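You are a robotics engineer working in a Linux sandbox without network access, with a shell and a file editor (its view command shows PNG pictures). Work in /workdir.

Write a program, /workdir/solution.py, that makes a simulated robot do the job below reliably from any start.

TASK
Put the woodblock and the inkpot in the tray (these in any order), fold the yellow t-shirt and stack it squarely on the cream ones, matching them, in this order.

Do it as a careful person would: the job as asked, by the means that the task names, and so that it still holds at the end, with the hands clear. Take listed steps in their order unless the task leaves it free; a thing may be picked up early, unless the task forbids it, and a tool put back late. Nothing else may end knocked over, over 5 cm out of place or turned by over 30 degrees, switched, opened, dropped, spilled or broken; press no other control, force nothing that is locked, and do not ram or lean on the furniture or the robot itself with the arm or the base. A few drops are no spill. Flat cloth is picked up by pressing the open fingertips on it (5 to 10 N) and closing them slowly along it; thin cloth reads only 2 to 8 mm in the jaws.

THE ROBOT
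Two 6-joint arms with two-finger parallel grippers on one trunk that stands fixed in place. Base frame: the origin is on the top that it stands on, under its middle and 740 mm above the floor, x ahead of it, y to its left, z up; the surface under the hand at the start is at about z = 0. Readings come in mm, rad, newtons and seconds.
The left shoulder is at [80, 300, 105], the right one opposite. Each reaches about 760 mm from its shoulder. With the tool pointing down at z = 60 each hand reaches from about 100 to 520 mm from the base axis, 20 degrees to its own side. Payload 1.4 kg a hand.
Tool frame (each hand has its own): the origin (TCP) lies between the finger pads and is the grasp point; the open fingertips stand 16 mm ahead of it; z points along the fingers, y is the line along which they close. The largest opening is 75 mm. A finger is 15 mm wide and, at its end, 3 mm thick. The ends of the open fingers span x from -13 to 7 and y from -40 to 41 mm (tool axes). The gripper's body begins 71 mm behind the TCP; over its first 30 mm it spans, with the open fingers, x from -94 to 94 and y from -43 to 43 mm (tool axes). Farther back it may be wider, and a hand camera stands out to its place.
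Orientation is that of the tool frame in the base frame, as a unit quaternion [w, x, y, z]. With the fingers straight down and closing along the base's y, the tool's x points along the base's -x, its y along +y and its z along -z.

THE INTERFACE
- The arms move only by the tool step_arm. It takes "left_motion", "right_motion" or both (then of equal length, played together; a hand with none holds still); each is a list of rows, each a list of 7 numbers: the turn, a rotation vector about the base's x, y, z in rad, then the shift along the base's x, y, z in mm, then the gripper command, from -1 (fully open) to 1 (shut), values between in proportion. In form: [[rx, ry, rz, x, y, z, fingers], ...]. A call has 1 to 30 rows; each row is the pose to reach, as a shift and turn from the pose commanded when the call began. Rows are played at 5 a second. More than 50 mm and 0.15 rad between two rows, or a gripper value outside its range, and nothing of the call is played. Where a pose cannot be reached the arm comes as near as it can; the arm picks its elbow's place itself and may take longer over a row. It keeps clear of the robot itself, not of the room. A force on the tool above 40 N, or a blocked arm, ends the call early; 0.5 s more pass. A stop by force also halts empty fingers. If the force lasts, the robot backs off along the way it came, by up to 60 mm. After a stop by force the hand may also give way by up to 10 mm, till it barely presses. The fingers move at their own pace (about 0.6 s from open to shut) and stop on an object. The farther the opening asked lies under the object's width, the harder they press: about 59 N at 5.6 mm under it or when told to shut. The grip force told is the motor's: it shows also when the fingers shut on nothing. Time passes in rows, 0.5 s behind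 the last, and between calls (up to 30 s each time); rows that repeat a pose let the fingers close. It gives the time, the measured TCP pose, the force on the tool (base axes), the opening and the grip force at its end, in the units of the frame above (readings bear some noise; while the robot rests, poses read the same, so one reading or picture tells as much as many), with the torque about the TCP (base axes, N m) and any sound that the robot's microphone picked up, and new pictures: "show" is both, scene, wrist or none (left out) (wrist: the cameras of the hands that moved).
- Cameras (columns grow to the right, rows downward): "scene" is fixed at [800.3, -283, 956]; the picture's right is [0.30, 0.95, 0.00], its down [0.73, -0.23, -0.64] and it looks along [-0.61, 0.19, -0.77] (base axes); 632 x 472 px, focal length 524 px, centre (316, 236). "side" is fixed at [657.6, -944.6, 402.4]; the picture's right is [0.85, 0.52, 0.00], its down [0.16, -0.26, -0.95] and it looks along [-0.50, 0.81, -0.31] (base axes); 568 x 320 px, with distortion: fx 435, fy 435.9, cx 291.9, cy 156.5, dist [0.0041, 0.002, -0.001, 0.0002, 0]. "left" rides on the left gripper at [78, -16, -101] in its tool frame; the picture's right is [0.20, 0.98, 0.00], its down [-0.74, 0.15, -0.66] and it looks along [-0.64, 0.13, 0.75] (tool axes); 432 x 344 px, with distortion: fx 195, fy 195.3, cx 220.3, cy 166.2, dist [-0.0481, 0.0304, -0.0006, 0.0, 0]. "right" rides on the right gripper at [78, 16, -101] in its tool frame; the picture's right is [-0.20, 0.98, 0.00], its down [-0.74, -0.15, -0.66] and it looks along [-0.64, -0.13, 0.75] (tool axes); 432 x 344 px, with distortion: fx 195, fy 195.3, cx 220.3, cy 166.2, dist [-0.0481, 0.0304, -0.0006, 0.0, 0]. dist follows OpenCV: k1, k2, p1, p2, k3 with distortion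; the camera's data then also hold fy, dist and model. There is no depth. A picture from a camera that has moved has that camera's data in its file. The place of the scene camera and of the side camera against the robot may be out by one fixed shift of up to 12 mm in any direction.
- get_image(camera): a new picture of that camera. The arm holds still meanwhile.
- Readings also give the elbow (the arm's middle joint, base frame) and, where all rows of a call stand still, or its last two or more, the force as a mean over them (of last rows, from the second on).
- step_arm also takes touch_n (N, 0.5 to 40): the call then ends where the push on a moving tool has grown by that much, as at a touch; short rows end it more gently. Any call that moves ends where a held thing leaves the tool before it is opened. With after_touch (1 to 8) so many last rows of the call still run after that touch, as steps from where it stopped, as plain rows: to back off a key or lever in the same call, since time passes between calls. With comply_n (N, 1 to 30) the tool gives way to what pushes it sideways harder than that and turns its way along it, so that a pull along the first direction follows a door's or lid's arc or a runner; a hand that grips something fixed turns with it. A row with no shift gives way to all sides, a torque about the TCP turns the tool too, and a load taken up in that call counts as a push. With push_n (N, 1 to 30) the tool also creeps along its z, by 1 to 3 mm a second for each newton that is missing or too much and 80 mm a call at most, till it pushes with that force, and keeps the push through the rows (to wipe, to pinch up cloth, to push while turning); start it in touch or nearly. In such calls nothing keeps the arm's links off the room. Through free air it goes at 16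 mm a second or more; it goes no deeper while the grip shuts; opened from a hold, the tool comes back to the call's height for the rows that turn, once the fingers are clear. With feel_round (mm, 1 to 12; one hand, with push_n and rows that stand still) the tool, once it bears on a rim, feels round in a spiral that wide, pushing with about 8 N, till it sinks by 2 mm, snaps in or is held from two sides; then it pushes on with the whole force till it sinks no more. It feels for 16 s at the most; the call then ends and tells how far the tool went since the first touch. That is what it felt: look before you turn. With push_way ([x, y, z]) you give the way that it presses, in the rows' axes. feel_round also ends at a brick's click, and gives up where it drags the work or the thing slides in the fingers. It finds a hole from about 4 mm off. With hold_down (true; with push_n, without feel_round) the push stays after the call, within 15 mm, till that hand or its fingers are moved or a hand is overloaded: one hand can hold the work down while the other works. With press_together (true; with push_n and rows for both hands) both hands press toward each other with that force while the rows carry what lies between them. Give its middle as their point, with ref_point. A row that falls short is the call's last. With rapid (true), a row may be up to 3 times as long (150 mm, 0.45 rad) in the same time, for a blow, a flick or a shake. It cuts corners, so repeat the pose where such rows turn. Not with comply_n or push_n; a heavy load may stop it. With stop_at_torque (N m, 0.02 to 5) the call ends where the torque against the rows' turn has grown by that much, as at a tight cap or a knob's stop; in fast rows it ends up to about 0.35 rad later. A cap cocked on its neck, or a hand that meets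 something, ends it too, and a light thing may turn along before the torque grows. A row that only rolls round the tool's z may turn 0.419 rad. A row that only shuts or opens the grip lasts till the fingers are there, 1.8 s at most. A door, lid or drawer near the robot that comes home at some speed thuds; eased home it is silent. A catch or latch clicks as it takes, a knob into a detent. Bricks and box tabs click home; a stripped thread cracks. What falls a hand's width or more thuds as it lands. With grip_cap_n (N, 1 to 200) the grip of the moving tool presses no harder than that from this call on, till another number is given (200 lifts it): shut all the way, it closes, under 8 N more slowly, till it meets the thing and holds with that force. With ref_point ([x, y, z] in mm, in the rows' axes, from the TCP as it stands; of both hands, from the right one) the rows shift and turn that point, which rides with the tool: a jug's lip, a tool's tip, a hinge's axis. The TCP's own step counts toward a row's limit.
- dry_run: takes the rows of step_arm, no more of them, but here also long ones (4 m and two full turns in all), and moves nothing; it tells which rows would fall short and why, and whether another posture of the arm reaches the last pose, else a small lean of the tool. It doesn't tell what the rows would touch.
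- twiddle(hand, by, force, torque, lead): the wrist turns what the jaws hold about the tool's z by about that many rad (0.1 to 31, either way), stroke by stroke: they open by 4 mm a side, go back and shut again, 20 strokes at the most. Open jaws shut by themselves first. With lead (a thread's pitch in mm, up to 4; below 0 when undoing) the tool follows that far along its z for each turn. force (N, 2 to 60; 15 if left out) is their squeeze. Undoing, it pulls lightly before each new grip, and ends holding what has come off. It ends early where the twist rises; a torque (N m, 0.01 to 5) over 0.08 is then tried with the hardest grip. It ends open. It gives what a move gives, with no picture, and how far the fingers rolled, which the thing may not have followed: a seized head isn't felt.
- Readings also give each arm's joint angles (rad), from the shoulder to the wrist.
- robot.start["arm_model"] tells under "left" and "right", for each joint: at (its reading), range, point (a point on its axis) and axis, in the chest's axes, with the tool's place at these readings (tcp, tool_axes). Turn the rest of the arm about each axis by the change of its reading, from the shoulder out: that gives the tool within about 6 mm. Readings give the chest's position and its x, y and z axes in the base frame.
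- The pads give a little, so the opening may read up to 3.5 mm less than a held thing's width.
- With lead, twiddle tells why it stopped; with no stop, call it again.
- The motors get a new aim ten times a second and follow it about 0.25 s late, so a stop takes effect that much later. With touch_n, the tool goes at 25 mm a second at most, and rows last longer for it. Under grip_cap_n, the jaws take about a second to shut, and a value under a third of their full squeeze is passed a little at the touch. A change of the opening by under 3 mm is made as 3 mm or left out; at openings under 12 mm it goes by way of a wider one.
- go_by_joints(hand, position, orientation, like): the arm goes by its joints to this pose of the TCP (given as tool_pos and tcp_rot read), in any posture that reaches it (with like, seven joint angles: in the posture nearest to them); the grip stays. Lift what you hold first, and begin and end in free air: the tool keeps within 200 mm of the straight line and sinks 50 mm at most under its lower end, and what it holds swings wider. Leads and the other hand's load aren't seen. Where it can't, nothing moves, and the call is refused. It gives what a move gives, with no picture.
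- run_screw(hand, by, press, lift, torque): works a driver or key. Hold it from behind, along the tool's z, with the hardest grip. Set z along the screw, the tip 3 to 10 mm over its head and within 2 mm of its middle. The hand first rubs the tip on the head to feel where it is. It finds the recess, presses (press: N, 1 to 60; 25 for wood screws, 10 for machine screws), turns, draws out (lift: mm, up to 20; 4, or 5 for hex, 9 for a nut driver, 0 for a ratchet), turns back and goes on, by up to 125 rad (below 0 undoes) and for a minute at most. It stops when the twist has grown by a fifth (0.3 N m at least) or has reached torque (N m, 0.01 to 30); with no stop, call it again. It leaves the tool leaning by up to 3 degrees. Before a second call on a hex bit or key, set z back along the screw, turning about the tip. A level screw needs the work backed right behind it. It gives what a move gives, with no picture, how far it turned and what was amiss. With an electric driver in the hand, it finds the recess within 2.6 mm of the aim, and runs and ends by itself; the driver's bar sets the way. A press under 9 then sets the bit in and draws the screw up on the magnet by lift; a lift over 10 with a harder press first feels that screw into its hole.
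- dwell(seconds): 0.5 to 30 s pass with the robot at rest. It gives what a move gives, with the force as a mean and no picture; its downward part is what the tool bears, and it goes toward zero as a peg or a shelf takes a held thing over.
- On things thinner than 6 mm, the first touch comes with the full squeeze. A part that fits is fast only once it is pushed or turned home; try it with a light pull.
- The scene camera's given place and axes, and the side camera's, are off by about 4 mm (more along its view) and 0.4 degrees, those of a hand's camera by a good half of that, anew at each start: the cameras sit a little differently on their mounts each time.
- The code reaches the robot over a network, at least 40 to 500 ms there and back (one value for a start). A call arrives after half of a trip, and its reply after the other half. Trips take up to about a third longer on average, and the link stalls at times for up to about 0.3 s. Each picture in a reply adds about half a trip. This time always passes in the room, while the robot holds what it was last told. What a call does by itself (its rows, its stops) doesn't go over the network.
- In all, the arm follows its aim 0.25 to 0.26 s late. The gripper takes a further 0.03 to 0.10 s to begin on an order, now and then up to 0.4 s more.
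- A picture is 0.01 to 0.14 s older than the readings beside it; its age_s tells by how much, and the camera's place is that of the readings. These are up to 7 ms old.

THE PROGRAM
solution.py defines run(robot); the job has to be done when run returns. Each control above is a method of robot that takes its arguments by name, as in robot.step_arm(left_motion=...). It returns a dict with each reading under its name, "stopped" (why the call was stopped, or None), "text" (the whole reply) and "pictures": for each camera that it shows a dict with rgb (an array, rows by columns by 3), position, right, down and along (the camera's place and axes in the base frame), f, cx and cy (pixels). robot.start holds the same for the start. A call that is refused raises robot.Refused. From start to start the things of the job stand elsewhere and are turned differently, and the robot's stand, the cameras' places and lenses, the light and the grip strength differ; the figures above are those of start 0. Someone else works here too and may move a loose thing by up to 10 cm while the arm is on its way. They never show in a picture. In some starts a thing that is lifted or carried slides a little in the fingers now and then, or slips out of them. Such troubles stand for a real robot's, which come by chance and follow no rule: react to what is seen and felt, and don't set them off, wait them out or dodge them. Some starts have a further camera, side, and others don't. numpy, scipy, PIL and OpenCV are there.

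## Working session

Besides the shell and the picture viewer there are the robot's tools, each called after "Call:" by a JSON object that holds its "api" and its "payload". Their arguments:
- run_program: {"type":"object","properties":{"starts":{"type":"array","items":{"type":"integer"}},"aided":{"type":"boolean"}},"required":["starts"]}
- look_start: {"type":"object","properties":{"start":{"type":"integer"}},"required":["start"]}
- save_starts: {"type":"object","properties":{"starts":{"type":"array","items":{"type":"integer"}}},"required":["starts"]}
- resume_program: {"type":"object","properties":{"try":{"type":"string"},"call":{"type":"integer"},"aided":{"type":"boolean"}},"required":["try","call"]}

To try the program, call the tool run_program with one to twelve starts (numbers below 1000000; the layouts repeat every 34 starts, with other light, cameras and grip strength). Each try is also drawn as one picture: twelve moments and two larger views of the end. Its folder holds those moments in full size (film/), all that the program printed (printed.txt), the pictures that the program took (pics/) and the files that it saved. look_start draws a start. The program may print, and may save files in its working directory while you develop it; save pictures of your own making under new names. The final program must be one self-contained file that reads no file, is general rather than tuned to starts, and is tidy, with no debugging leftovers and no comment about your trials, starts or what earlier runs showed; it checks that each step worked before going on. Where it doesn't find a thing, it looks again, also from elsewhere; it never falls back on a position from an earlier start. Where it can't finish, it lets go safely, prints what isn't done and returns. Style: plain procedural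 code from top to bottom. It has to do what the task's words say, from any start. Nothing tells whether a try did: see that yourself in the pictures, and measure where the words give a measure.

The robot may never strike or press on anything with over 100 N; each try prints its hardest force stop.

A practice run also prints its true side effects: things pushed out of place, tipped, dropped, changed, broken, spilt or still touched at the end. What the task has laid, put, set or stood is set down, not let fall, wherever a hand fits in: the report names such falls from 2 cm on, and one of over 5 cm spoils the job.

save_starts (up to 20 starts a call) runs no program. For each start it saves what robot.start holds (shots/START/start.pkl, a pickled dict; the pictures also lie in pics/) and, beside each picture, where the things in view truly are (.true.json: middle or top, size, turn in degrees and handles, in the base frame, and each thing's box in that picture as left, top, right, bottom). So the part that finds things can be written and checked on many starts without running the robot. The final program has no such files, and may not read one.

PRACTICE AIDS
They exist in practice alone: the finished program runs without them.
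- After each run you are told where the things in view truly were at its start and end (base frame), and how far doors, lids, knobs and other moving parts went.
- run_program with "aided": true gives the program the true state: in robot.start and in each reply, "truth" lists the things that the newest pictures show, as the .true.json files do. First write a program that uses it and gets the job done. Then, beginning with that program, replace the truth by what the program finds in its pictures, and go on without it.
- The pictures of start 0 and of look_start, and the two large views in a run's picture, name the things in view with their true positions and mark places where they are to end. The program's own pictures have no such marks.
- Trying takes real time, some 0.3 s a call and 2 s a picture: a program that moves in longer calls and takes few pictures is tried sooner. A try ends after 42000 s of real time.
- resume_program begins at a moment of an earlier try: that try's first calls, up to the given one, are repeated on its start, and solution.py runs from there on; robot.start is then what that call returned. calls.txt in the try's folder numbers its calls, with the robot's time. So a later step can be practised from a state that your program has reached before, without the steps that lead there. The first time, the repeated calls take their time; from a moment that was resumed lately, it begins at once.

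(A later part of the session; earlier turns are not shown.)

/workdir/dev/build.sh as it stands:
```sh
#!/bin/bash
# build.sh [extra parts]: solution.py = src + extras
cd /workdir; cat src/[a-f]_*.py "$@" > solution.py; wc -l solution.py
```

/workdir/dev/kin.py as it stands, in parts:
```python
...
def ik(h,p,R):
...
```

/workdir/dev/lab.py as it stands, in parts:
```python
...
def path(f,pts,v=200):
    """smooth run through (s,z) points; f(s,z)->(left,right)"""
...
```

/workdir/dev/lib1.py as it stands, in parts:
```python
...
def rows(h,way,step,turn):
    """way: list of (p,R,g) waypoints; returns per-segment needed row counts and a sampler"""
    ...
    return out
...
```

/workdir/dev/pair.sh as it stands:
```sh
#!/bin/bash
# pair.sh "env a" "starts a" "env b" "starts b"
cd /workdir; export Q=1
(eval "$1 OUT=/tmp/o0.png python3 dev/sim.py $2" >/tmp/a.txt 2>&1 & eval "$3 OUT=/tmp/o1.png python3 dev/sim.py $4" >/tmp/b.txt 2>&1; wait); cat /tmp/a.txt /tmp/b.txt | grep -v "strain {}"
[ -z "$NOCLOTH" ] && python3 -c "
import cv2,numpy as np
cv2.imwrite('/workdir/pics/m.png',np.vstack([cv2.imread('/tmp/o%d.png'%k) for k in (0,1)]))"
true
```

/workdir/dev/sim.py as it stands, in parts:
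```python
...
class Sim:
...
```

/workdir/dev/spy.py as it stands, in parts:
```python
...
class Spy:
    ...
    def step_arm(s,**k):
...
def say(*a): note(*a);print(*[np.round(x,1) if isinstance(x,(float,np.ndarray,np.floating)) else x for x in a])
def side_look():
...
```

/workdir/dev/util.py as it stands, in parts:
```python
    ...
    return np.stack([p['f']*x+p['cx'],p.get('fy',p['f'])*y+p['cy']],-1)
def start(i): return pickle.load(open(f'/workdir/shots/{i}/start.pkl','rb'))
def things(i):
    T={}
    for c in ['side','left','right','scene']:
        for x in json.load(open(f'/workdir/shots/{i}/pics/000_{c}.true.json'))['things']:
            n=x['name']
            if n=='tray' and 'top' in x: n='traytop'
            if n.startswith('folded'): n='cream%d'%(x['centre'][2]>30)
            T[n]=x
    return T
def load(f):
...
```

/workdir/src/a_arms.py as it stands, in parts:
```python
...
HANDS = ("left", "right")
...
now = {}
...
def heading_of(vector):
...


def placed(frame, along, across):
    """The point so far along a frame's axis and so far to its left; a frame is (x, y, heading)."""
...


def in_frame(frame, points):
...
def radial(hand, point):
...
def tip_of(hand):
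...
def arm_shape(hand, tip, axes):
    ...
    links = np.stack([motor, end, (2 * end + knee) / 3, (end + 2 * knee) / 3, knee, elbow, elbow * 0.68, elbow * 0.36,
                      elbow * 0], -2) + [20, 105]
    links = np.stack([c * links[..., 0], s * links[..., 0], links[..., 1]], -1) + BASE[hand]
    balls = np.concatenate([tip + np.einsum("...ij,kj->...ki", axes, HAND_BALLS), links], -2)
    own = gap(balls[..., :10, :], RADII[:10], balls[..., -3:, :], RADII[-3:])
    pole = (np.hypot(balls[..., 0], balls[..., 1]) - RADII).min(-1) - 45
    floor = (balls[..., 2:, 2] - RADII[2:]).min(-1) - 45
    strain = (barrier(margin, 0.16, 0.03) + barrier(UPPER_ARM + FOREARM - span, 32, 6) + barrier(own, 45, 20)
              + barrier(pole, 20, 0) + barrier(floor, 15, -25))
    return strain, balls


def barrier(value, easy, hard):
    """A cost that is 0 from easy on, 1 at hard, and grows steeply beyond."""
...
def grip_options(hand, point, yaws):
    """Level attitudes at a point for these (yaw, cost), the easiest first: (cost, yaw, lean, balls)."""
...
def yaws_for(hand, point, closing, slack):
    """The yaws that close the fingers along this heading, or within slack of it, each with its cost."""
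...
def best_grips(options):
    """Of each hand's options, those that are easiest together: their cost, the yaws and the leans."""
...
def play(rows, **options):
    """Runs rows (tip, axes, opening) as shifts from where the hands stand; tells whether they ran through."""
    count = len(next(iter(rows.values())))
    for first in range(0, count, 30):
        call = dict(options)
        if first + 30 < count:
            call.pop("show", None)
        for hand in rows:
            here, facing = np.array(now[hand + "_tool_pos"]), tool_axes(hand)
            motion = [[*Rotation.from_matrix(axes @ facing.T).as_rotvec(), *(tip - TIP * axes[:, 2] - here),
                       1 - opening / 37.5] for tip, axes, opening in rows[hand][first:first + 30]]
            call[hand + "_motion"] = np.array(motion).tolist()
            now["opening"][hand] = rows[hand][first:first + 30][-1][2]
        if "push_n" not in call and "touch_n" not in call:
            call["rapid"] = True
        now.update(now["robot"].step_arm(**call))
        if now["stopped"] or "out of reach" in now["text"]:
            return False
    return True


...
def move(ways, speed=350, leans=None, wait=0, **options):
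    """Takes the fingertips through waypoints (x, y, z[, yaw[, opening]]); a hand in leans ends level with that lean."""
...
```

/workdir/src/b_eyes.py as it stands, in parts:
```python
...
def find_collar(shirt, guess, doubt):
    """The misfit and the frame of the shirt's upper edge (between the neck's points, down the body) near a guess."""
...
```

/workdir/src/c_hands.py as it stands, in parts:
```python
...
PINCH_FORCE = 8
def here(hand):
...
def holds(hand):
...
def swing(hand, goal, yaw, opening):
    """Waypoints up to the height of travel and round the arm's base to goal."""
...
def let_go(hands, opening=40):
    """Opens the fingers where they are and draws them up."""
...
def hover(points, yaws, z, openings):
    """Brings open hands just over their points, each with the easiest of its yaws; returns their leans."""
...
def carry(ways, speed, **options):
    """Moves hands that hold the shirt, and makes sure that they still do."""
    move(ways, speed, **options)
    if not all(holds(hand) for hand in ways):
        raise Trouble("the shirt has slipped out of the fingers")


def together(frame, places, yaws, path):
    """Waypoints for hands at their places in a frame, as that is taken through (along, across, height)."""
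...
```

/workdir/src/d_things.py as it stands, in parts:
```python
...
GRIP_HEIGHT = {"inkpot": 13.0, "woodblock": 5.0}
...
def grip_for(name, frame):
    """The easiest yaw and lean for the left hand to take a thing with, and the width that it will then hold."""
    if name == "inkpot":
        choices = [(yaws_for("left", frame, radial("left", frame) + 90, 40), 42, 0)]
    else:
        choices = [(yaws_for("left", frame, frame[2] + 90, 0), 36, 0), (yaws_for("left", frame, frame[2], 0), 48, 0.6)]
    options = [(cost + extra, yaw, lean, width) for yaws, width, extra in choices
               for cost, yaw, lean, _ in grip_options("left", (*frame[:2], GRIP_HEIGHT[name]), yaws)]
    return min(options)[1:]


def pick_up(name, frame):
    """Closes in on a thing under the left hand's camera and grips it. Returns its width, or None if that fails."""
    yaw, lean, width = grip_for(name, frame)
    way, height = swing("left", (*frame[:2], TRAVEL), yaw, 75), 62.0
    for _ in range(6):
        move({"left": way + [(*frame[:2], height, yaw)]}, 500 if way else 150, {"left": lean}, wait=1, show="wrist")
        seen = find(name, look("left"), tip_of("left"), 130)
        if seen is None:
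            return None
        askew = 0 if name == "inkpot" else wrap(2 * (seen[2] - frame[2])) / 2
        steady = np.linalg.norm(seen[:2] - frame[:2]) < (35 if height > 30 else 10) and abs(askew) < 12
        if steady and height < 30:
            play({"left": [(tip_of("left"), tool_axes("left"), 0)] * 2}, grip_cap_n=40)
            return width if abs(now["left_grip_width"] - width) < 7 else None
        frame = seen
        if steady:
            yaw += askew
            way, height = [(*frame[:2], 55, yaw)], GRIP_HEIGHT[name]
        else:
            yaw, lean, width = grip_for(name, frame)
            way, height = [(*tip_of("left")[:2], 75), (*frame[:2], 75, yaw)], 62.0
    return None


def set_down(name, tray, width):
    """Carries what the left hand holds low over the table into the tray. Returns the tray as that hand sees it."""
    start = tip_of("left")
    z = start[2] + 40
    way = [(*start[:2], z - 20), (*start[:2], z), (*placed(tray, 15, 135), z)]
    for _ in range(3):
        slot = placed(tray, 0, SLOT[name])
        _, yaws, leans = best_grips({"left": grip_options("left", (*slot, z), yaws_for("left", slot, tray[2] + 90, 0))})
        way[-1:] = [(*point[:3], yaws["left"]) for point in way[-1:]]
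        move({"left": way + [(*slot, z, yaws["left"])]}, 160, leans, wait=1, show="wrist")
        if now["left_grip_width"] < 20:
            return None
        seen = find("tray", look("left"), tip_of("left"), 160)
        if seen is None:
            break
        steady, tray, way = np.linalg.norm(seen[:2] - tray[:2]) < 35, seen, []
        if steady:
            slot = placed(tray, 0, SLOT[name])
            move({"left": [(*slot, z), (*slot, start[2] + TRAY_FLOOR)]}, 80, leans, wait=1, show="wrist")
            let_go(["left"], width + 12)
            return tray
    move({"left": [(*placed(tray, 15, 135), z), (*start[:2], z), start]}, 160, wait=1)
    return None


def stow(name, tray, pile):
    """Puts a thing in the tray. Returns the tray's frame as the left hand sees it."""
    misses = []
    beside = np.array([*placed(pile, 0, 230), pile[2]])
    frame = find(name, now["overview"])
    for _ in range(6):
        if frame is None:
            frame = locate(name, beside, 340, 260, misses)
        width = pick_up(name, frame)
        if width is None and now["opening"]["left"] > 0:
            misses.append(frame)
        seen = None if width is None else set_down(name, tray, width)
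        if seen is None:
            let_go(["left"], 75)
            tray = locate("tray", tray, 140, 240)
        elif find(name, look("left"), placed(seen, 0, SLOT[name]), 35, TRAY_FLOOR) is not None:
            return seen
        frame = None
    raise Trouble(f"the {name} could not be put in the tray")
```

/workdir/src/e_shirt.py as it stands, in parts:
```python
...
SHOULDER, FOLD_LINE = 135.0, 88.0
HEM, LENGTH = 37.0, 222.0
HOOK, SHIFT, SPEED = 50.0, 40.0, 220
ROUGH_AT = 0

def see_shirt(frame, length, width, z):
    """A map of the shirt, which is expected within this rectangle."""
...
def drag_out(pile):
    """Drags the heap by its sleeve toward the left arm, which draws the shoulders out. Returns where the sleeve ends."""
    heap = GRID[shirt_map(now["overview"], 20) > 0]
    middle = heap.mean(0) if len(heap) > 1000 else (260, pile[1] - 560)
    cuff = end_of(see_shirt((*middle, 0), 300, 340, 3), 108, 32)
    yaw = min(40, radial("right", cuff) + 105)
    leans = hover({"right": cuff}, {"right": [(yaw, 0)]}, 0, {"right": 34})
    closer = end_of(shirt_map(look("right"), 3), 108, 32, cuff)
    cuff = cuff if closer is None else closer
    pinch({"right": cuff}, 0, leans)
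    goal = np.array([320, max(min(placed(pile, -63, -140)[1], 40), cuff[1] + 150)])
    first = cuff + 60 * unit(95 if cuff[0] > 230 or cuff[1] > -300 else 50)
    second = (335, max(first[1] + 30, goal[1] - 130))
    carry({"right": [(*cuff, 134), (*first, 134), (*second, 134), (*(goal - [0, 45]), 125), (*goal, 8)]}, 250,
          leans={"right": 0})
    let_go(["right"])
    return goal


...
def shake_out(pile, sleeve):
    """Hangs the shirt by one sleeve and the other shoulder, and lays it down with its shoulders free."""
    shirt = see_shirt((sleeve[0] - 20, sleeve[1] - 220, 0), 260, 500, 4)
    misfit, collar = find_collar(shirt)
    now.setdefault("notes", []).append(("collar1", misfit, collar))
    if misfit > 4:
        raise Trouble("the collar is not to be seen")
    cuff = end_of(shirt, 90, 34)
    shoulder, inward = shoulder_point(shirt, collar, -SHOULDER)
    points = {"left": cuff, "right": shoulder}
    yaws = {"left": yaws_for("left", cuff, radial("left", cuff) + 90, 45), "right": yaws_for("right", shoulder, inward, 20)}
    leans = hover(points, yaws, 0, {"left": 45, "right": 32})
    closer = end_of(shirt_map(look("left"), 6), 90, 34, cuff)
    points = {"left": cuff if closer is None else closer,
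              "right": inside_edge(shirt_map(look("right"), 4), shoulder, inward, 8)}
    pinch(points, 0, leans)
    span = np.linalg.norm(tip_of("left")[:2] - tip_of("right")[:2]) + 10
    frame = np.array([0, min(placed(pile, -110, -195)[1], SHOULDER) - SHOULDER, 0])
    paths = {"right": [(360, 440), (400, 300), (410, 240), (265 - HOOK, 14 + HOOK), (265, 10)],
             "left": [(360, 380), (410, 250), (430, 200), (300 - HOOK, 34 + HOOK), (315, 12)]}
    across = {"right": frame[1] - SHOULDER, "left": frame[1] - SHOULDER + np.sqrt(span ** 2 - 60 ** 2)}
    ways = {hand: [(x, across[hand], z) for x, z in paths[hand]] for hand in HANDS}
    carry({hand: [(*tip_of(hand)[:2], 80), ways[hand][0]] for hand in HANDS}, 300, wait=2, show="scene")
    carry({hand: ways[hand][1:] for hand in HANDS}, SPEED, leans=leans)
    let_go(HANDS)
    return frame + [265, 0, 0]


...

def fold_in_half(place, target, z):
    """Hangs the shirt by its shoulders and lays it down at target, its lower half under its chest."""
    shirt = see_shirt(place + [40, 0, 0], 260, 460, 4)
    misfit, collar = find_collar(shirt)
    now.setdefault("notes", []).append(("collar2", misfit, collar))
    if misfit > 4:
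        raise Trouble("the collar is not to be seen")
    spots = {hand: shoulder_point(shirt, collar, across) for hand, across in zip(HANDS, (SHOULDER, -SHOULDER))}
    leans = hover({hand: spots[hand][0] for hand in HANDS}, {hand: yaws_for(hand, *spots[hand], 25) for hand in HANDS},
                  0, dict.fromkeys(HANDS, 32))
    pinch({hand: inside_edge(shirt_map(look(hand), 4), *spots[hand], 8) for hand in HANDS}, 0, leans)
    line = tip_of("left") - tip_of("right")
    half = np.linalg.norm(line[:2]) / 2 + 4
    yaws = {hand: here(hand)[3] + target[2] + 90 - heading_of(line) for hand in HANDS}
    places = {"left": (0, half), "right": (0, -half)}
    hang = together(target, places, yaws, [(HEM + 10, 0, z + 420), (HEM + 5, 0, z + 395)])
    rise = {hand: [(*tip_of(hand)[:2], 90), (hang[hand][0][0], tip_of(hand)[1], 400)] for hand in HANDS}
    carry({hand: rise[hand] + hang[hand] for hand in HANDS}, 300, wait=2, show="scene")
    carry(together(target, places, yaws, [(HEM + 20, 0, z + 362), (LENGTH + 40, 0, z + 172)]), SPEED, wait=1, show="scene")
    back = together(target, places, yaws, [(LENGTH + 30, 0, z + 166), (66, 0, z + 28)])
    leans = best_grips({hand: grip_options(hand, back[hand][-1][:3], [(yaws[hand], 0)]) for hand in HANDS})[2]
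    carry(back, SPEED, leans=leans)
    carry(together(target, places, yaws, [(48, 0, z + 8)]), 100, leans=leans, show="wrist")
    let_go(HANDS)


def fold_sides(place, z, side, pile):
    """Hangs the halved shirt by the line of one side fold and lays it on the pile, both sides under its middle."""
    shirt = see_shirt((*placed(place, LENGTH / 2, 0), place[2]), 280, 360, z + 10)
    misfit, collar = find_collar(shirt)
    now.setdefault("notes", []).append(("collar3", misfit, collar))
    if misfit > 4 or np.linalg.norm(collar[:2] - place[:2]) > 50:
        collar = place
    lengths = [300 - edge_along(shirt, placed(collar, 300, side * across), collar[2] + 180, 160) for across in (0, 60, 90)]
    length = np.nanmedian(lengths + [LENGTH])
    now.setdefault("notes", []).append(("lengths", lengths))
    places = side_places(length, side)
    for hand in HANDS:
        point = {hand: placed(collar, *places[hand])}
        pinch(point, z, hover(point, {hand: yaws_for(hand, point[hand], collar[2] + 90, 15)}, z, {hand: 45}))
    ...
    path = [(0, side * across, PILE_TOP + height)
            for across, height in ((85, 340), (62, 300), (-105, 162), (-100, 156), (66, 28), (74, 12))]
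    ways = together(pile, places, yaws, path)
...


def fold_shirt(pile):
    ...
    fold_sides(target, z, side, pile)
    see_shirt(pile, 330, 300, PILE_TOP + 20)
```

View /workdir/pics/m.png

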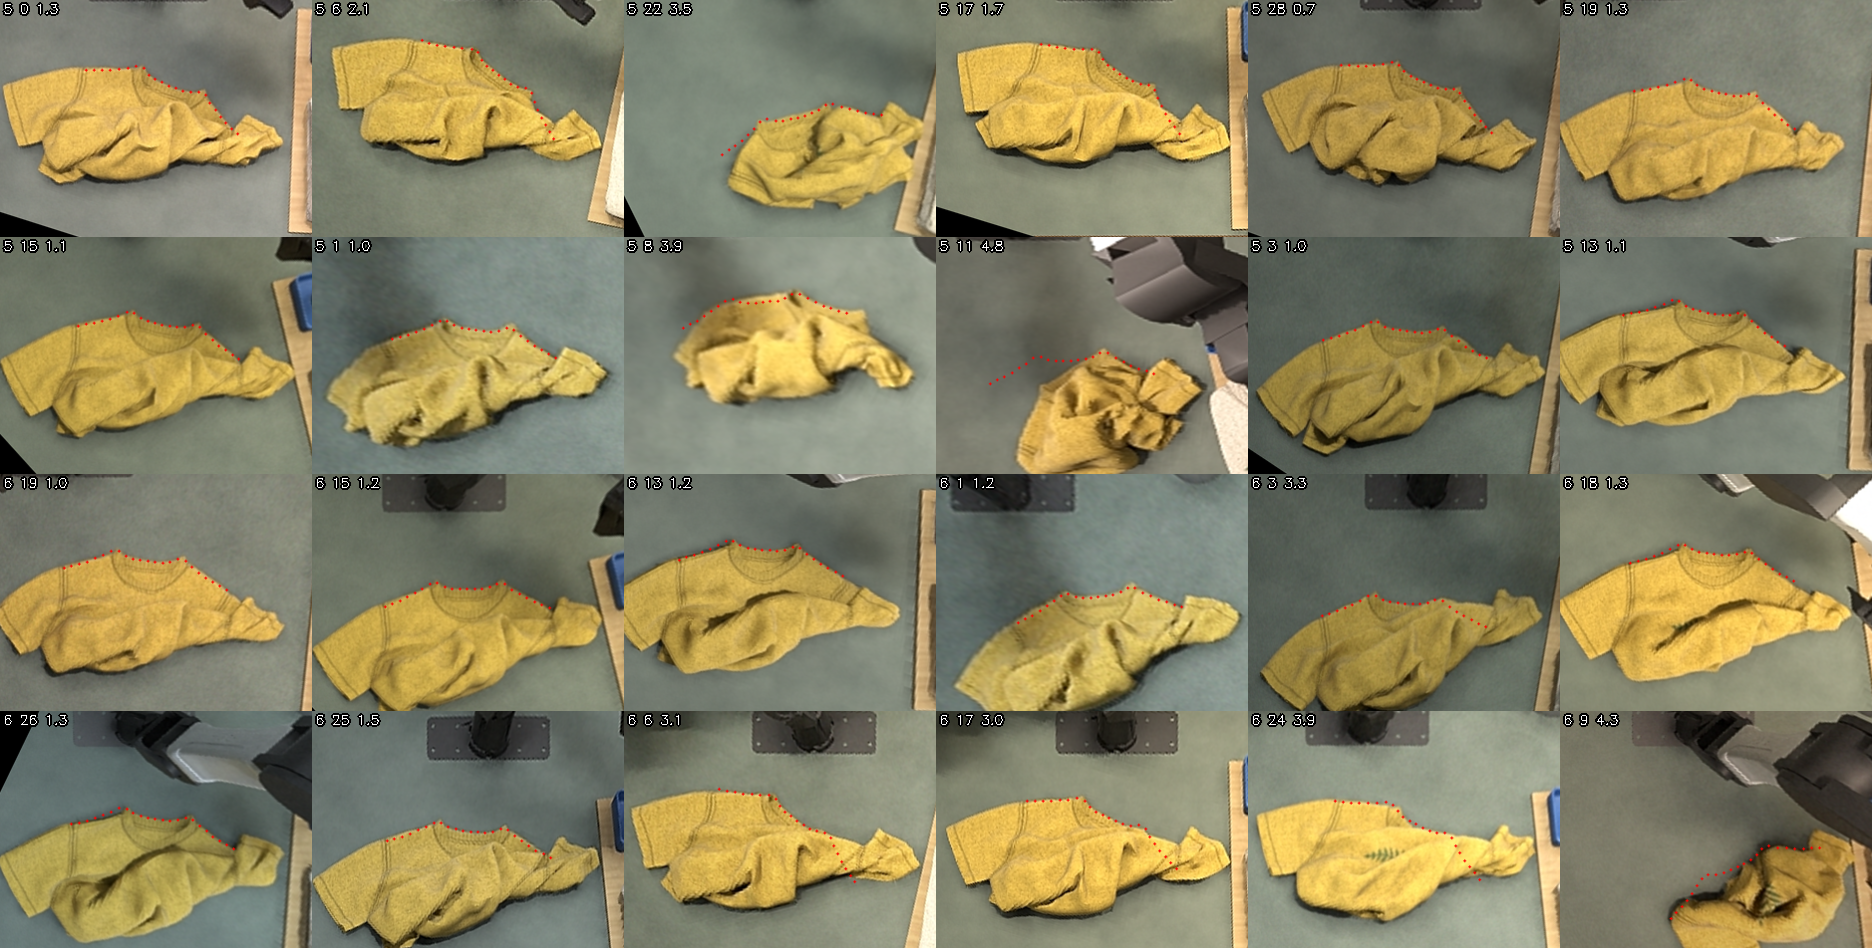

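```bash
cd /workdir; python3 - <<'E'
p='src/e_shirt.py';s=open(p).read()
s=s.replace("HOOK, SHIFT, SPEED = 50.0, 40.0, 220\nROUGH_AT = 0","HOOK, SHIFT, SPEED = 0.0, 40.0, 220\nEND, FAR, TOUCH = 74, 105, 62")
s=s.replace("goal = np.array([320, max(min(placed(pile, -63, -140)[1], 40), cuff[1] + 150)])","goal = np.array([320, min(placed(pile, -63, -140)[1], max(cuff[1] + 310, -60))])")
s=s.replace('''    carry({"right": [(*cuff, 134), (*first, 134), (*second, 134), (*(goal - [0, 45]), 125), (*goal, 8)]}, 250,
          leans={"right": 0})
''','''    leans = best_grips({"right": grip_options("right", (*goal, 8), [(yaw, 0)])})[2]
    carry({"right": [(*cuff, 134), (*first, 134), (*second, 134), (*(goal - [0, 45]), 125), (*goal, 8)]}, 250, leans=leans)
''')
s=s.replace('''    misfit, collar = find_collar(shirt)
    now.setdefault("notes", []).append(("collar1", misfit, collar))
    if misfit > 4:''','''    misfit, collar = find_collar(shirt, np.array([*(sleeve - [95, 190]), -15]), np.array([60, 60, 35]))
    now.setdefault("notes", []).append(("collar1", misfit, collar))
    if misfit > 5:''')
s=s.replace("    return frame + [265, 0, 0]\n","    return frame + [215, 0, 0]\n").replace("see_shirt(place + [40, 0, 0], 260, 460, 4)","see_shirt(place + [70, 0, 0], 220, 460, 4)")
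s=s.replace('''    misfit, collar = find_collar(shirt)
    now.setdefault("notes", []).append(("collar2", misfit, collar))
    if misfit > 4:''','''    misfit, collar = find_collar(shirt, place, np.array([45, 35, 22]))
    now.setdefault("notes", []).append(("collar2", misfit, collar, place))
    if misfit > 6:''')
s=s.replace('''    carry(together(target, places, yaws, [(48, 0, z + 8)]), 100, leans=leans, show="wrist")
    let_go(HANDS)
''','''    carry(together(target, places, yaws, [(48, 0, z + 8)]), 100, leans=leans, show="wrist")
    line = (*(tip_of("left") + tip_of("right"))[:2] / 2, heading_of(tip_of("left") - tip_of("right")) - 90)
    let_go(HANDS)
    return np.array([*placed(line, -48, 0), line[2]])
''')
s=s.replace('''    misfit, collar = find_collar(shirt)
    now.setdefault("notes", []).append(("collar3", misfit, collar))
    if misfit > 4 or np.linalg.norm(collar[:2] - place[:2]) > 50:
        collar = place
''','''    misfit, collar = find_collar(shirt, place, np.array([25, 20, 10]))
    now.setdefault("notes", []).append(("collar3", misfit, collar, place))
    collar = place + (collar - place) * [0.7, 0.5, 0.25] * (misfit < 3.5)
''')
s=s.replace("    fold_in_half(place, target, z)\n    fold_sides(target, z, side, pile)","    place = fold_in_half(place, target, z)\n    fold_sides(place, z, side, pile)")
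s=s.replace("((85, 340), (62, 300), (-105, 162), (-100, 156), (66, 28), (74, 12))","((TOUCH + 23, 340), (TOUCH, 300), (-FAR, 162), (5 - FAR, 156), (END - 8, 28), (END, 12))")
s=s.replace('''    see_shirt(pile, 330''','''    now["pile"] = pile
    see_shirt(pile, 330''')
open(p,'w').write(s)
p='dev/util.py';s=open(p).read()
s=s.replace("def start(i): return pickle.load(open(f'/workdir/shots/{i}/start.pkl','rb'))","def start(i): return pickle.load(open(f'/workdir/shots/{i%34}/start.pkl','rb'))").replace("shots/{i}/pics","shots/{i%34}/pics")
open(p,'w').write(s)
E
cat > dev/var.py <<'E'
PILES={0:(359,42),3:(430,-12),9:(339,78),13:(382,62),19:(410,190),22:(389,-15),26:(387,58),24:(404,100),5:(415,97),11:(409,147),1:(431,231),8:(453,308)}
def truepile(): b=TRUTH['cream1'];return np.array([*b['centre'][:2],b['yaw']%180-90])
def before(spy):
    c=[TRUTH[n]['centre'] for n in('cream1',) if n in TRUTH] or [(0,0)];me=min(PILES,key=lambda k:np.hypot(*np.subtract(PILES[k],c[0][:2])));k=list(PILES).index(me)
    V=dict(HOOK=[0,0,30][k%3],SHOULDER=[135,135,135,120][k%4],SPEED=[220,140][k//2%2],PINCH_FORCE=8);globals().update(V);VAR.update(V,k=k);say('me',me,*V.values())
def report(t):
    y=TRUTH['yellow t-shirt'];c=in_frame(truepile(),y['corners']);say(t,c.min(0).round(),c.max(0).round(),in_frame(truepile(),y['neck']).round(),y['top_z'])
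def after():
    if 'pile' not in now: return
    pile=now['pile'];side_look();report('end');p=placed(pile,70,0);move({'left':swing('left',(*p,200),radial('left',p),50)},500,show='wrist')
    if pile[1]>150 and VAR['k']!=4 or VAR['k']%2: return
    for a,b in((-50,70),(20,70),(85,70),(85,0),(85,-70),(20,-70),(-50,-70)):
        p=placed(pile,a,b);c,y,l=best_grips({'left':grip_options('left',(*p,58),[(radial('left',p),0)])})
        move({'left':[(*tip_of('left')[:2],115),(*p,115,y['left'],30),(*p,56)]},300,l,wait=1)
    let_go(['left']);see_shirt(pile,330,300,68);side_look();report('patted')
E
dev/build.sh dev/spy.py dev/var.py; export NOCLOTH=1; dev/pair.sh "" "0 3 9 13 19 22 6 7 10 14" "" "26 24 5 11 1 8 23 29 31 20"
```

```text
964 solution.py
start 0 time 116.8 calls 60 cpu 7.5 {} 
start 3 time 100.4 calls 51 cpu 7.3 {} 
start 9 time 138.0 calls 66 cpu 9.5 {} 
start 13 time 114.0 calls 53 cpu 8.6 {} 
start 19 time 119.2 calls 60 cpu 8.0 {('fold_in_half.carry', 'left', 'jump'): 0.63} 
start 22 time 103.0 calls 51 cpu 7.3 {('fold_in_half.carry', 'right', 'jump'): 0.76} 
start 6 time 100.6 calls 51 cpu 7.3 {('fold_in_half.carry', 'right', 'jump'): 1.3} 
start 7 time 119.2 calls 60 cpu 7.6 {} 
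Stopped: the woodblock is nowhere to be seen. Not done: put the woodblock in the tray; fold and stack the shirt.
start 10 time 37.6 calls 21 cpu 3.2 {('stow.clear_view', 'left', 'jump'): 0.63} 
start 14 time 117.0 calls 60 cpu 7.6 {} 
start 26 time 139.2 calls 67 cpu 9.4 {} 
start 24 time 105.2 calls 51 cpu 7.7 {} 
start 5 time 116.6 calls 60 cpu 7.9 {} 
start 11 time 111.6 calls 53 cpu 8.1 {('fold_in_half.carry', 'right', 'unreach'): -0.11, ('fold_in_half.let_go', 'right', 'unreach'): -0.09} 
   strain {('fold_in_half.carry', 'r'): 16.3}
start 1 time 109.8 calls 51 cpu 8.1 {('drag_out.carry', 'gap'): 5, ('drag_out.let_go', 'gap'): 4, ('fold_sides.hover', 'gap'): -4, ('fold_sides.pinch', 'gap'): 6} 
   strain {('drag_out.carry', 'r'): 3.7, ('fold_sides.hover', 'l'): 8.3, ('fold_sides.pinch', 'l'): 4.6, ('fold_sides.pinch', 'r'): 3.1}
Stopped: the woodblock could not be put in the tray. Not done: put the woodblock in the tray; fold and stack the shirt.
start 8 time 68.6 calls 42 cpu 6.0 {('stow.clear_view', 'left', 'jump'): 0.75} 
start 23 time 119.6 calls 60 cpu 8.2 {} 
start 29 time 105.2 calls 51 cpu 7.3 {('fold_sides.carry', 'right', 'unreach'): -0.61} 
   strain {('fold_sides.carry', 'r'): 37.0}
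start 31 time 137.4 calls 65 cpu 8.9 {('fold_in_half.carry', 'left', 'jump'): 0.66} 
start 20 time 114.2 calls 55 cpu 7.9 {('fold_in_half.carry', 'right', 'jump'): 0.66} 
```

```bash
cd /workdir; cat > /tmp/l7.py <<'E'
import os,sys;os.environ.update(NOCLOTH='1',Q='1');sys.path.insert(0,'/workdir/dev')
import sim,kin,numpy as np
from scipy.spatial.transform import Rotation as Rot
os.makedirs('/tmp/fk',exist_ok=True);os.chdir('/tmp/fk');g={};exec(open('/workdir/solution.py').read(),g);f=sim.Sim(int(sys.argv[1]),g);old=g['play']
def play(rows,**k):
    fr=sys._getframe(1);ns=[]
    while fr: ns.append(fr.f_code.co_name);fr=fr.f_back
    if sys.argv[2] in ns and sys.argv[3] in ns:
        for j,st in enumerate(zip(*rows.values())):
            if j%int(sys.argv[4])==0: print(*['%s %s ax %s q %s'%(h[0],t.round().astype(int),(100*A[:,2]).round().astype(int),np.degrees(kin.ik(h,t-16*A[:,2],A)[0]).round().astype(int)) for h,(t,A,o) in zip(rows,st)],sep=' | ')
        print('--',[np.round(g['attitude_of'](h)) for h in rows])
    return old(rows,**k)
g['play']=play;g['run'](f)
if len(sys.argv)>5: print([n for e in g['LOG'] for n in e.get('notes',[])])
E
python3 /tmp/l7.py 6 fold_in_half carry 1; python3 /tmp/l7.py 10 x x 1 1
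```

```text
me 22 30 135 220 8
l [ 266 -190   45] ax [ -3 -43 -90] q [-66  47  55  56  12  37] | r [ 265 -452   45] ax [ 12  -4 -99] q [-42   0 118  55  -3  23]
l [ 266 -190   90] ax [ 24 -41 -88] q [-72  41  57  55  -5  35] | r [ 265 -452   90] ax [ 23  -8 -97] q [-44  -8 116  59  -6  21]
l [ 276 -190  142] ax [ 39 -44 -81] q [-74  37  55  54 -14  36] | r [ 263 -452  142] ax [ 34 -12 -93] q [-47 -14 110  64  -9  20]
l [ 286 -190  193] ax [ 53 -47 -71] q [-75  34  53  53 -23  38] | r [ 261 -452  193] ax [ 44 -16 -88] q [-50 -18 103  70 -14  18]
l [ 296 -190  245] ax [ 65 -48 -59] q [-77  33  50  51 -31  42] | r [ 259 -452  245] ax [ 54 -20 -82] q [-54 -19  94  75 -19  16]
l [ 307 -190  297] ax [ 72 -55 -42] q [-77  26  58  37 -35  48] | r [ 256 -452  297] ax [ 63 -23 -74] q [-58 -19  84  79 -25  15]
l [ 317 -190  348] ax [ 79 -55 -27] q [-78  26  56  29 -41  56] | r [ 254 -452  348] ax [ 73 -32 -60] q [-62 -22  78  77 -30  16]
l [ 327 -190  400] ax [ 82 -54 -19] q [-77  30  41  34 -43  61] | r [ 252 -452  400] ax [ 84 -31 -44] q [-72 -20  70  79 -45  15]
l [ 327 -137  414] ax [ 82 -53 -21] q [-76  18  55  33 -41  64] | r [ 252 -398  414] ax [ 90 -23 -37] q [-73 -27  74  81 -52  23]
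l [327 -83 427] ax [ 79 -52 -32] q [-73  13  52  49 -37  63] | r [ 252 -344  427] ax [ 92 -19 -35] q [-63 -33  74  80 -47  36]
l [327 -29 441] ax [ 79 -51 -33] q [-70   4  58  52 -35  68] | r [ 252 -290  441] ax [ 93  -9 -35] q [-32 -37  74  76 -25  59]
l [327  24 454] ax [ 80 -50 -34] q [-66  -4  62  56 -32  73] | r [ 252 -236  454] ax [ 95   0 -32] q [ 43 -36  73  78  40  94]
l [327  78 468] ax [ 78 -46 -42] q [-60  -4  51  71 -26  77] | r [ 252 -182  468] ax [ 93  15 -34] q [ 58 -29  67  81  45 111]
l [322  79 443] ax [ 78 -46 -42] q [-61 -11  66  64 -27  76] | r [ 247 -180  443] ax [ 88  21 -42] q [ 47 -33  73  79  30 110]
l [322  79 443] ax [ 78 -46 -42] q [-61 -11  66  64 -27  76] | r [ 247 -180  443] ax [ 88  21 -42] q [ 47 -33  73  79  30 110]
l [322  79 443] ax [ 78 -46 -42] q [-61 -11  66  64 -27  76] | r [ 247 -180  443] ax [ 88  21 -42] q [ 47 -33  73  79  30 110]
-- [array([-105.,   25.,   -0.]), array([-65.,  -0.,   0.])]
l [336  75 410] ax [ 74 -44 -50] q [-57 -10  69  63 -22  76] | r [ 262 -184  410] ax [ 85  14 -50] q [ 42 -32  78  79  28 108]
l [364  67 383] ax [ 74 -36 -57] q [-54  -4  68  64 -23  78] | r [ 290 -192  383] ax [ 82   6 -57] q [ 32 -29  80  77  23 102]
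l [393  59 356] ax [ 70 -33 -64] q [-50   2  65  65 -19  79] | r [ 318 -200  356] ax [ 78  -3 -63] q [ 27 -25  82  76  22  98]
l [421  51 329] ax [ 65 -29 -70] q [-47   9  60  67 -15  80] | r [ 346 -208  329] ax [ 72  -4 -69] q [ 19 -21  84  73  16  94]
l [449  43 301] ax [ 59 -26 -76] q [-44  18  52  71 -13  82] | r [ 374 -217  301] ax [ 66  -6 -75] q [ 14 -15  85  71  12  91]
l [477  35 274] ax [ 59 -26 -76] q [-42  21  55  65 -12  83] | r [ 403 -225  274] ax [ 59  -7 -80] q [11 -9 83 70 10 88]
l [505  27 247] ax [ 59 -26 -76] q [-40  25  56  59 -10  85] | r [ 431 -233  247] ax [ 52  -8 -85] q [ 8 -1 80 70  9 86]
l [533  19 220] ax [ 59 -26 -76] q [-38  30  55  55  -9  86] | r [ 459 -241  220] ax [ 52  -8 -85] q [ 6  3 83 63  8 84]
l [533  19 220] ax [ 59 -26 -76] q [-38  30  55  55  -9  86] | r [ 459 -241  220] ax [ 52  -8 -85] q [ 6  3 83 63  8 84]
-- [array([-121.,    0.,   65.]), array([-81.,  -5.,  65.])]
l [524  21 214] ax [ 53 -22 -82] q [-39  34  48  64  -9  85] | r [ 449 -238  214] ax [ 44 -10 -89] q [ 7  6 79 70  9 86]
l [494  30 191] ax [ 47 -18 -86] q [-40  29  57  64  -9  83] | r [ 420 -229  191] ax [ 36 -11 -92] q [ 9  3 85 72 10 88]
l [464  39 168] ax [ 34 -10 -94] q [-41  33  53  75  -8  81] | r [ 390 -221  168] ax [ 27  -4 -96] q [ 9  1 92 73  5 89]
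l [434  47 145] ax [ 22 -13 -97] q [-41  28  63  74  -3  81] | r [ 360 -212  145] ax [ 19  -6 -98] q [11 -1 98 74  5 92]
l [405  56 122] ax [ 15  -9 -98] q [-42  26  71  74  -2  79] | r [ 330 -204  122] ax [   9    1 -100] q [ 11  -3 104  73   0  92]
l [375  64  99] ax [   7   -4 -100] q [-44  24  78  73  -1  77] | r [ 300 -195   99] ax [   0    0 -100] q [ 14  -4 110  73   0  95]
l [345  73  76] ax [  -4   -7 -100] q [-43  21  86  72   5  78] | r [ 271 -187   76] ax [   0    0 -100] q [ 18  -9 120  69   0  99]
-- [array([-121.,   -5.,   40.]), array([-81.,  10.,  30.])]
l [336  75  66] ax [  -4   -7 -100] q [-44  20  90  69   5  77] | r [ 262 -184   66] ax [   0    0 -100] q [ 19 -10 124  67   0 100]
l [328  78  56] ax [  -4   -7 -100] q [-44  18  95  66   5  77] | r [ 253 -182   56] ax [   0    0 -100] q [ 20 -12 127  65   0 101]
-- [array([-121.,    5.,   -0.]), array([-81.,  -0.,   0.])]
end [-169. -122.] [225. 131.] [ 22. 100.] 53.5
me 8 30 120 140 8
Stopped: the woodblock is nowhere to be seen. Not done: put the woodblock in the tray; fold and stack the shirt.
[('me', 8, 30, 120, 140, 8), ('tray', [0.98]), ('tray', [0.98]), ('pile', [0.84]), ('inkpot', [0.98]), ('inkpot', [0.98]), ('inkpot', [0.98]), ('tray', [0.75]), ('inkpot', [0.96]), ('woodblock', [0.66, -0.71, -0.22]), ('woodblock', [0.67]), ('woodblock', [0.67]), ('tray', [0.83]), ('woodblock', [0.67, -0.71, -0.22]), ('woodblock', [0.66]), ('woodblock', [0.34]), ('tray', [0.83]), ('woodblock', [0.47, -0.71, -0.22]), ('woodblock', [0.48]), ('woodblock', [0.48]), ('woodblock', [0.48])]
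```

```bash
cd /workdir; python3 - <<'E'
p='src/a_arms.py';s=open(p).read()
s=s.replace('''              + barrier(pole, 20, 0) + barrier(floor, 15, -25))''','''              + barrier(pole, 20, 0) + barrier(floor, 15, -25) + barrier(np.hypot(wrist[..., 0], wrist[..., 1]), 100, 30))''')
open(p,'w').write(s)
p='src/d_things.py';s=open(p).read()
s=s.replace('''to take a thing with, and the width that it will then hold."""''','''to take a thing with; a block rather by its narrow way."""''')
s=s.replace('''        choices = [(yaws_for("left", frame, radial("left", frame) + 90, 40), 42, 0)]
    else:
        choices = [(yaws_for("left", frame, frame[2] + 90, 0), 36, 0), (yaws_for("left", frame, frame[2], 0), 48, 0.6)]
    options = [(cost + extra, yaw, lean, width) for yaws, width, extra in choices
               for cost, yaw, lean, _ in grip_options("left", (*frame[:2], GRIP_HEIGHT[name]), yaws)]
    return min(options)[1:]
''','''        yaws = yaws_for("left", frame, radial("left", frame) + 90, 40)
    else:
        yaws = yaws_for("left", frame, frame[2] + 90, 0) + [(yaw, 0.6) for yaw, _ in yaws_for("left", frame, frame[2], 0)]
    return grip_options("left", (*frame[:2], GRIP_HEIGHT[name]), yaws)[0][1:3]
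''')
s=s.replace("yaw, lean, width = grip_for","yaw, lean = grip_for").replace(''' Returns its width, or None if that fails."""''',''' Tells whether it holds it."""''')
s=s.replace('''        if seen is None:
            return None
        askew''','''        if seen is None:
            return False
        askew''').replace('''return width if abs(now["left_grip_width"] - width) < 7 else None''','''return 28 < now["left_grip_width"] < 54''').replace('''62.0
    return None''','''62.0
    return False''')
s=s.replace("def set_down(name, tray, width):","def set_down(name, tray):").replace("width + 12)",'now["left_grip_width"] + 13)')
s=s.replace('''        width = pick_up(name, frame)
        if width is None and now["opening"]["left"] > 0:
            misses.append(frame)
        seen = None if width is None else set_down(name, tray, width)
''','''        seen = set_down(name, tray) if pick_up(name, frame) else None
        if seen is None and now["opening"]["left"] > 0:
            misses.append(frame)
''')
open(p,'w').write(s)
p='src/e_shirt.py';s=open(p).read()
s=s.replace('''    leans = hover({hand: spots[hand][0] for hand in HANDS}, {hand: yaws_for(hand, *spots[hand], 25) for hand in HANDS},
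                  0, dict.fromkeys(HANDS, 32))
''','''    yaws = {}
    for hand, (point, inward) in spots.items():
        end = (*placed(target, *in_frame(collar, point)), z)
        yaws[hand] = [(yaw, cost + grip_options(hand, end, [(yaw + target[2] - collar[2], 0)])[0][0])
                      for yaw, cost in yaws_for(hand, point, inward, 25)]
    leans = hover({hand: spots[hand][0] for hand in HANDS}, yaws, 0, dict.fromkeys(HANDS, 32))
''')
s=s.replace('''    rise = {hand: [(*tip_of(hand)[:2], 90), (hang[hand][0][0], tip_of(hand)[1], 400)] for hand in HANDS}
''','''    rise = {hand: [(*tip_of(hand)[:2], 90), (370, tip_of(hand)[1], 400), (370, hang[hand][0][1], z + 420)]
            for hand in HANDS}
''').replace("rise[hand] + hang[hand] for hand in HANDS}, 300","rise[hand] + hang[hand][1:] for hand in HANDS}, 300")
s=s.replace("[(HEM + 10, 0, z + 420), (HEM + 5, 0, z + 395)]","[(HEM + 5, 0, z + 400)]").replace("hang[hand][1:]","hang[hand]")
open(p,'w').write(s)
E
dev/build.sh dev/spy.py dev/var.py; export NOCLOTH=1; dev/pair.sh "" "3 19 22 6 10 16 21 4 15" "" "24 11 1 8 31 20 2 12 25"
```

```text
966 solution.py
start 3 time 99.8 calls 51 cpu 7.7 {} 
start 19 time 118.0 calls 60 cpu 7.7 {} 
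start 22 time 102.6 calls 51 cpu 7.4 {} 
start 6 time 100.8 calls 51 cpu 7.3 {('fold_in_half.carry', 'right', 'jump'): 0.63} 
start 10 time 110.6 calls 51 cpu 7.6 {('drag_out.carry', 'right', 'jump'): 0.63, ('drag_out.carry', 'gap'): -49, ('drag_out.let_go', 'gap'): -52, ('shake_out.clear_view', 'gap'): -7, ('fold_sides.carry', 'right', 'unreach'): -0.3} 
   strain {('drag_out.carry', 'r'): 26.7, ('shake_out.clear_view', 'l'): 14.6, ('shake_out.clear_view', 'r'): 8.4, ('fold_sides.carry', 'r'): 19.1}
start 16 time 100.8 calls 51 cpu 7.0 {} 
start 21 time 127.8 calls 64 cpu 8.3 {} 
start 4 time 119.6 calls 60 cpu 8.1 {} 
start 15 time 107.4 calls 52 cpu 7.4 {} 
start 24 time 104.6 calls 51 cpu 8.1 {} 
start 11 time 111.8 calls 53 cpu 7.9 {} 
start 1 time 109.6 calls 51 cpu 7.6 {('drag_out.carry', 'gap'): 5, ('drag_out.let_go', 'gap'): 4, ('fold_sides.hover', 'gap'): 12, ('fold_sides.pinch', 'gap'): 6} 
   strain {('drag_out.carry', 'r'): 3.7, ('fold_sides.pinch', 'l'): 4.6, ('fold_sides.pinch', 'r'): 3.1}
start 8 time 108.2 calls 51 cpu 7.4 {('drag_out.carry', 'gap'): -41, ('drag_out.let_go', 'gap'): -48, ('shake_out.clear_view', 'gap'): 1, ('fold_sides.pinch', 'gap'): 12, ('fold_sides.carry', 'right', 'unreach'): -0.03} 
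   strain {('drag_out.carry', 'r'): 22.9, ('shake_out.clear_view', 'l'): 4.5, ('shake_out.clear_view', 'r'): 5.3, ('fold_sides.carry', 'r'): 4.6}
start 31 time 137.8 calls 65 cpu 9.0 {} 
   strain {('fold_in_half.carry', 'l'): 4.3}
start 20 time 114.6 calls 55 cpu 8.3 {} 
start 2 time 119.0 calls 60 cpu 8.0 {} 
start 12 time 115.6 calls 60 cpu 7.6 {('after.let_go', 'gap'): 12} 
start 25 time 100.6 calls 51 cpu 7.0 {} 
```

```bash
cd /workdir; python3 - <<'E'
p='src/c_hands.py';s=open(p).read()
s=s.replace('''    if not all(holds(hand) for hand in ways):''','''    if not all(holds(hand) or now["opening"][hand] > 0 for hand in ways):''')
open(p,'w').write(s)
p='src/e_shirt.py';s=open(p).read()
s=s.replace('''    carry({"right": [(*cuff, 134), (*first, 134), (*second, 134), (*(goal - [0, 45]), 125), (*goal, 8)]}, 250, leans=leans)
''','''    carry({"right": [(*cuff, 134), (*first, 134), (*second, 134), (*(goal - [0, 45]), 125), (*goal, 8)],
           "left": [here("left"), here("left"), (290, max(goal[1] + 280, 220), 170, 0)]}, 250, leans=leans)
''')
open(p,'w').write(s)
E
dev/build.sh dev/spy.py dev/var.py; NOCLOTH=1 dev/pair.sh "" "10 1" "" "8 0"; export TAGS="half.clear sides" COLS=6 W=300;  dev/pair.sh "" "3" "MAT=1" "19"
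```

```text
967 solution.py
start 10 time 111.0 calls 51 cpu 8.2 {('fold_sides.carry', 'right', 'unreach'): -0.3} 
   strain {('fold_sides.carry', 'r'): 19.1}
start 1 time 109.2 calls 51 cpu 8.2 {('fold_sides.hover', 'gap'): 12, ('fold_sides.pinch', 'gap'): 6} 
   strain {('fold_sides.pinch', 'l'): 4.6, ('fold_sides.pinch', 'r'): 3.1}
start 8 time 108.4 calls 51 cpu 8.0 {('fold_sides.pinch', 'gap'): 12, ('fold_sides.carry', 'right', 'unreach'): -0.03} 
   strain {('fold_sides.carry', 'r'): 4.6}
start 0 time 117.2 calls 60 cpu 8.2 {} 
start 3 time 99.8 calls 51 cpu 42.3 {} W 198 L 244 y0 -78 y1 120 x0 -122 x1 122 wn 180 wf 192 fill 90 neck -1 top 55 med 23 sd 12 steep 10
start 19 time 118.6 calls 60 cpu 43.4 {} W 212 L 292 y0 -100 y1 112 x0 -134 x1 158 wn 168 wf 200 fill 77 neck -22 top 48 med 24 sd 8 steep 27
```

View /workdir/pics/m.png

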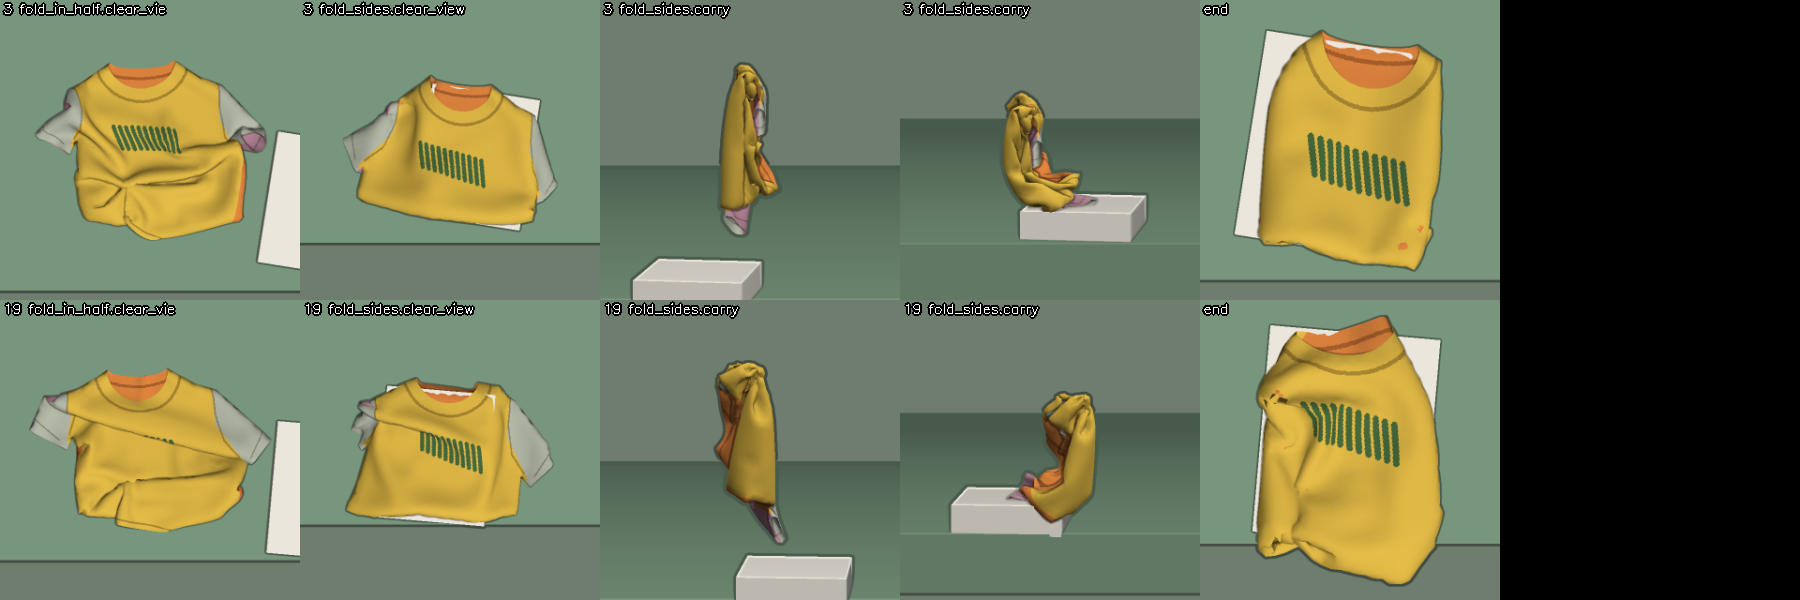

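```bash
cd /workdir; python3 - <<'E'
p='src/a_arms.py';s=open(p).read()
s=s.replace('''now.update(now["robot"].step_arm(**call))''','''now.update({"pictures": {}} | now["robot"].step_arm(**call))''')
open(p,'w').write(s)
p='src/e_shirt.py';s=open(p).read()
s=s.replace("END, FAR, TOUCH = 74, 105, 62","END, FAR, TOUCH = 62, 112, 52")
open(p,'w').write(s)
p='dev/var.py';s=open(p).read()
s=s.replace("HOOK=[0,0,30][k%3],SHOULDER=[135,135,135,120][k%4],SPEED=[220,140][k//2%2],PINCH_FORCE=8","HOOK=20*(k in(5,9)),SHOULDER=[135,135,135,120][k%4],SPEED=[220,140][k//2%2],FOLD_LINE=[84,84,74][k%3],END=[62,62,54][k%3]")
open(p,'w').write(s)
E
dev/build.sh dev/spy.py dev/var.py; NOCLOTH=1 dev/pair.sh "" "9" "" "0"
```

```text
967 solution.py
start 9 time 137.8 calls 66 cpu 10.2 {('fold_in_half.carry', 'left', 'jump'): 0.71} 
start 0 time 116.8 calls 60 cpu 8.4 {} 
```

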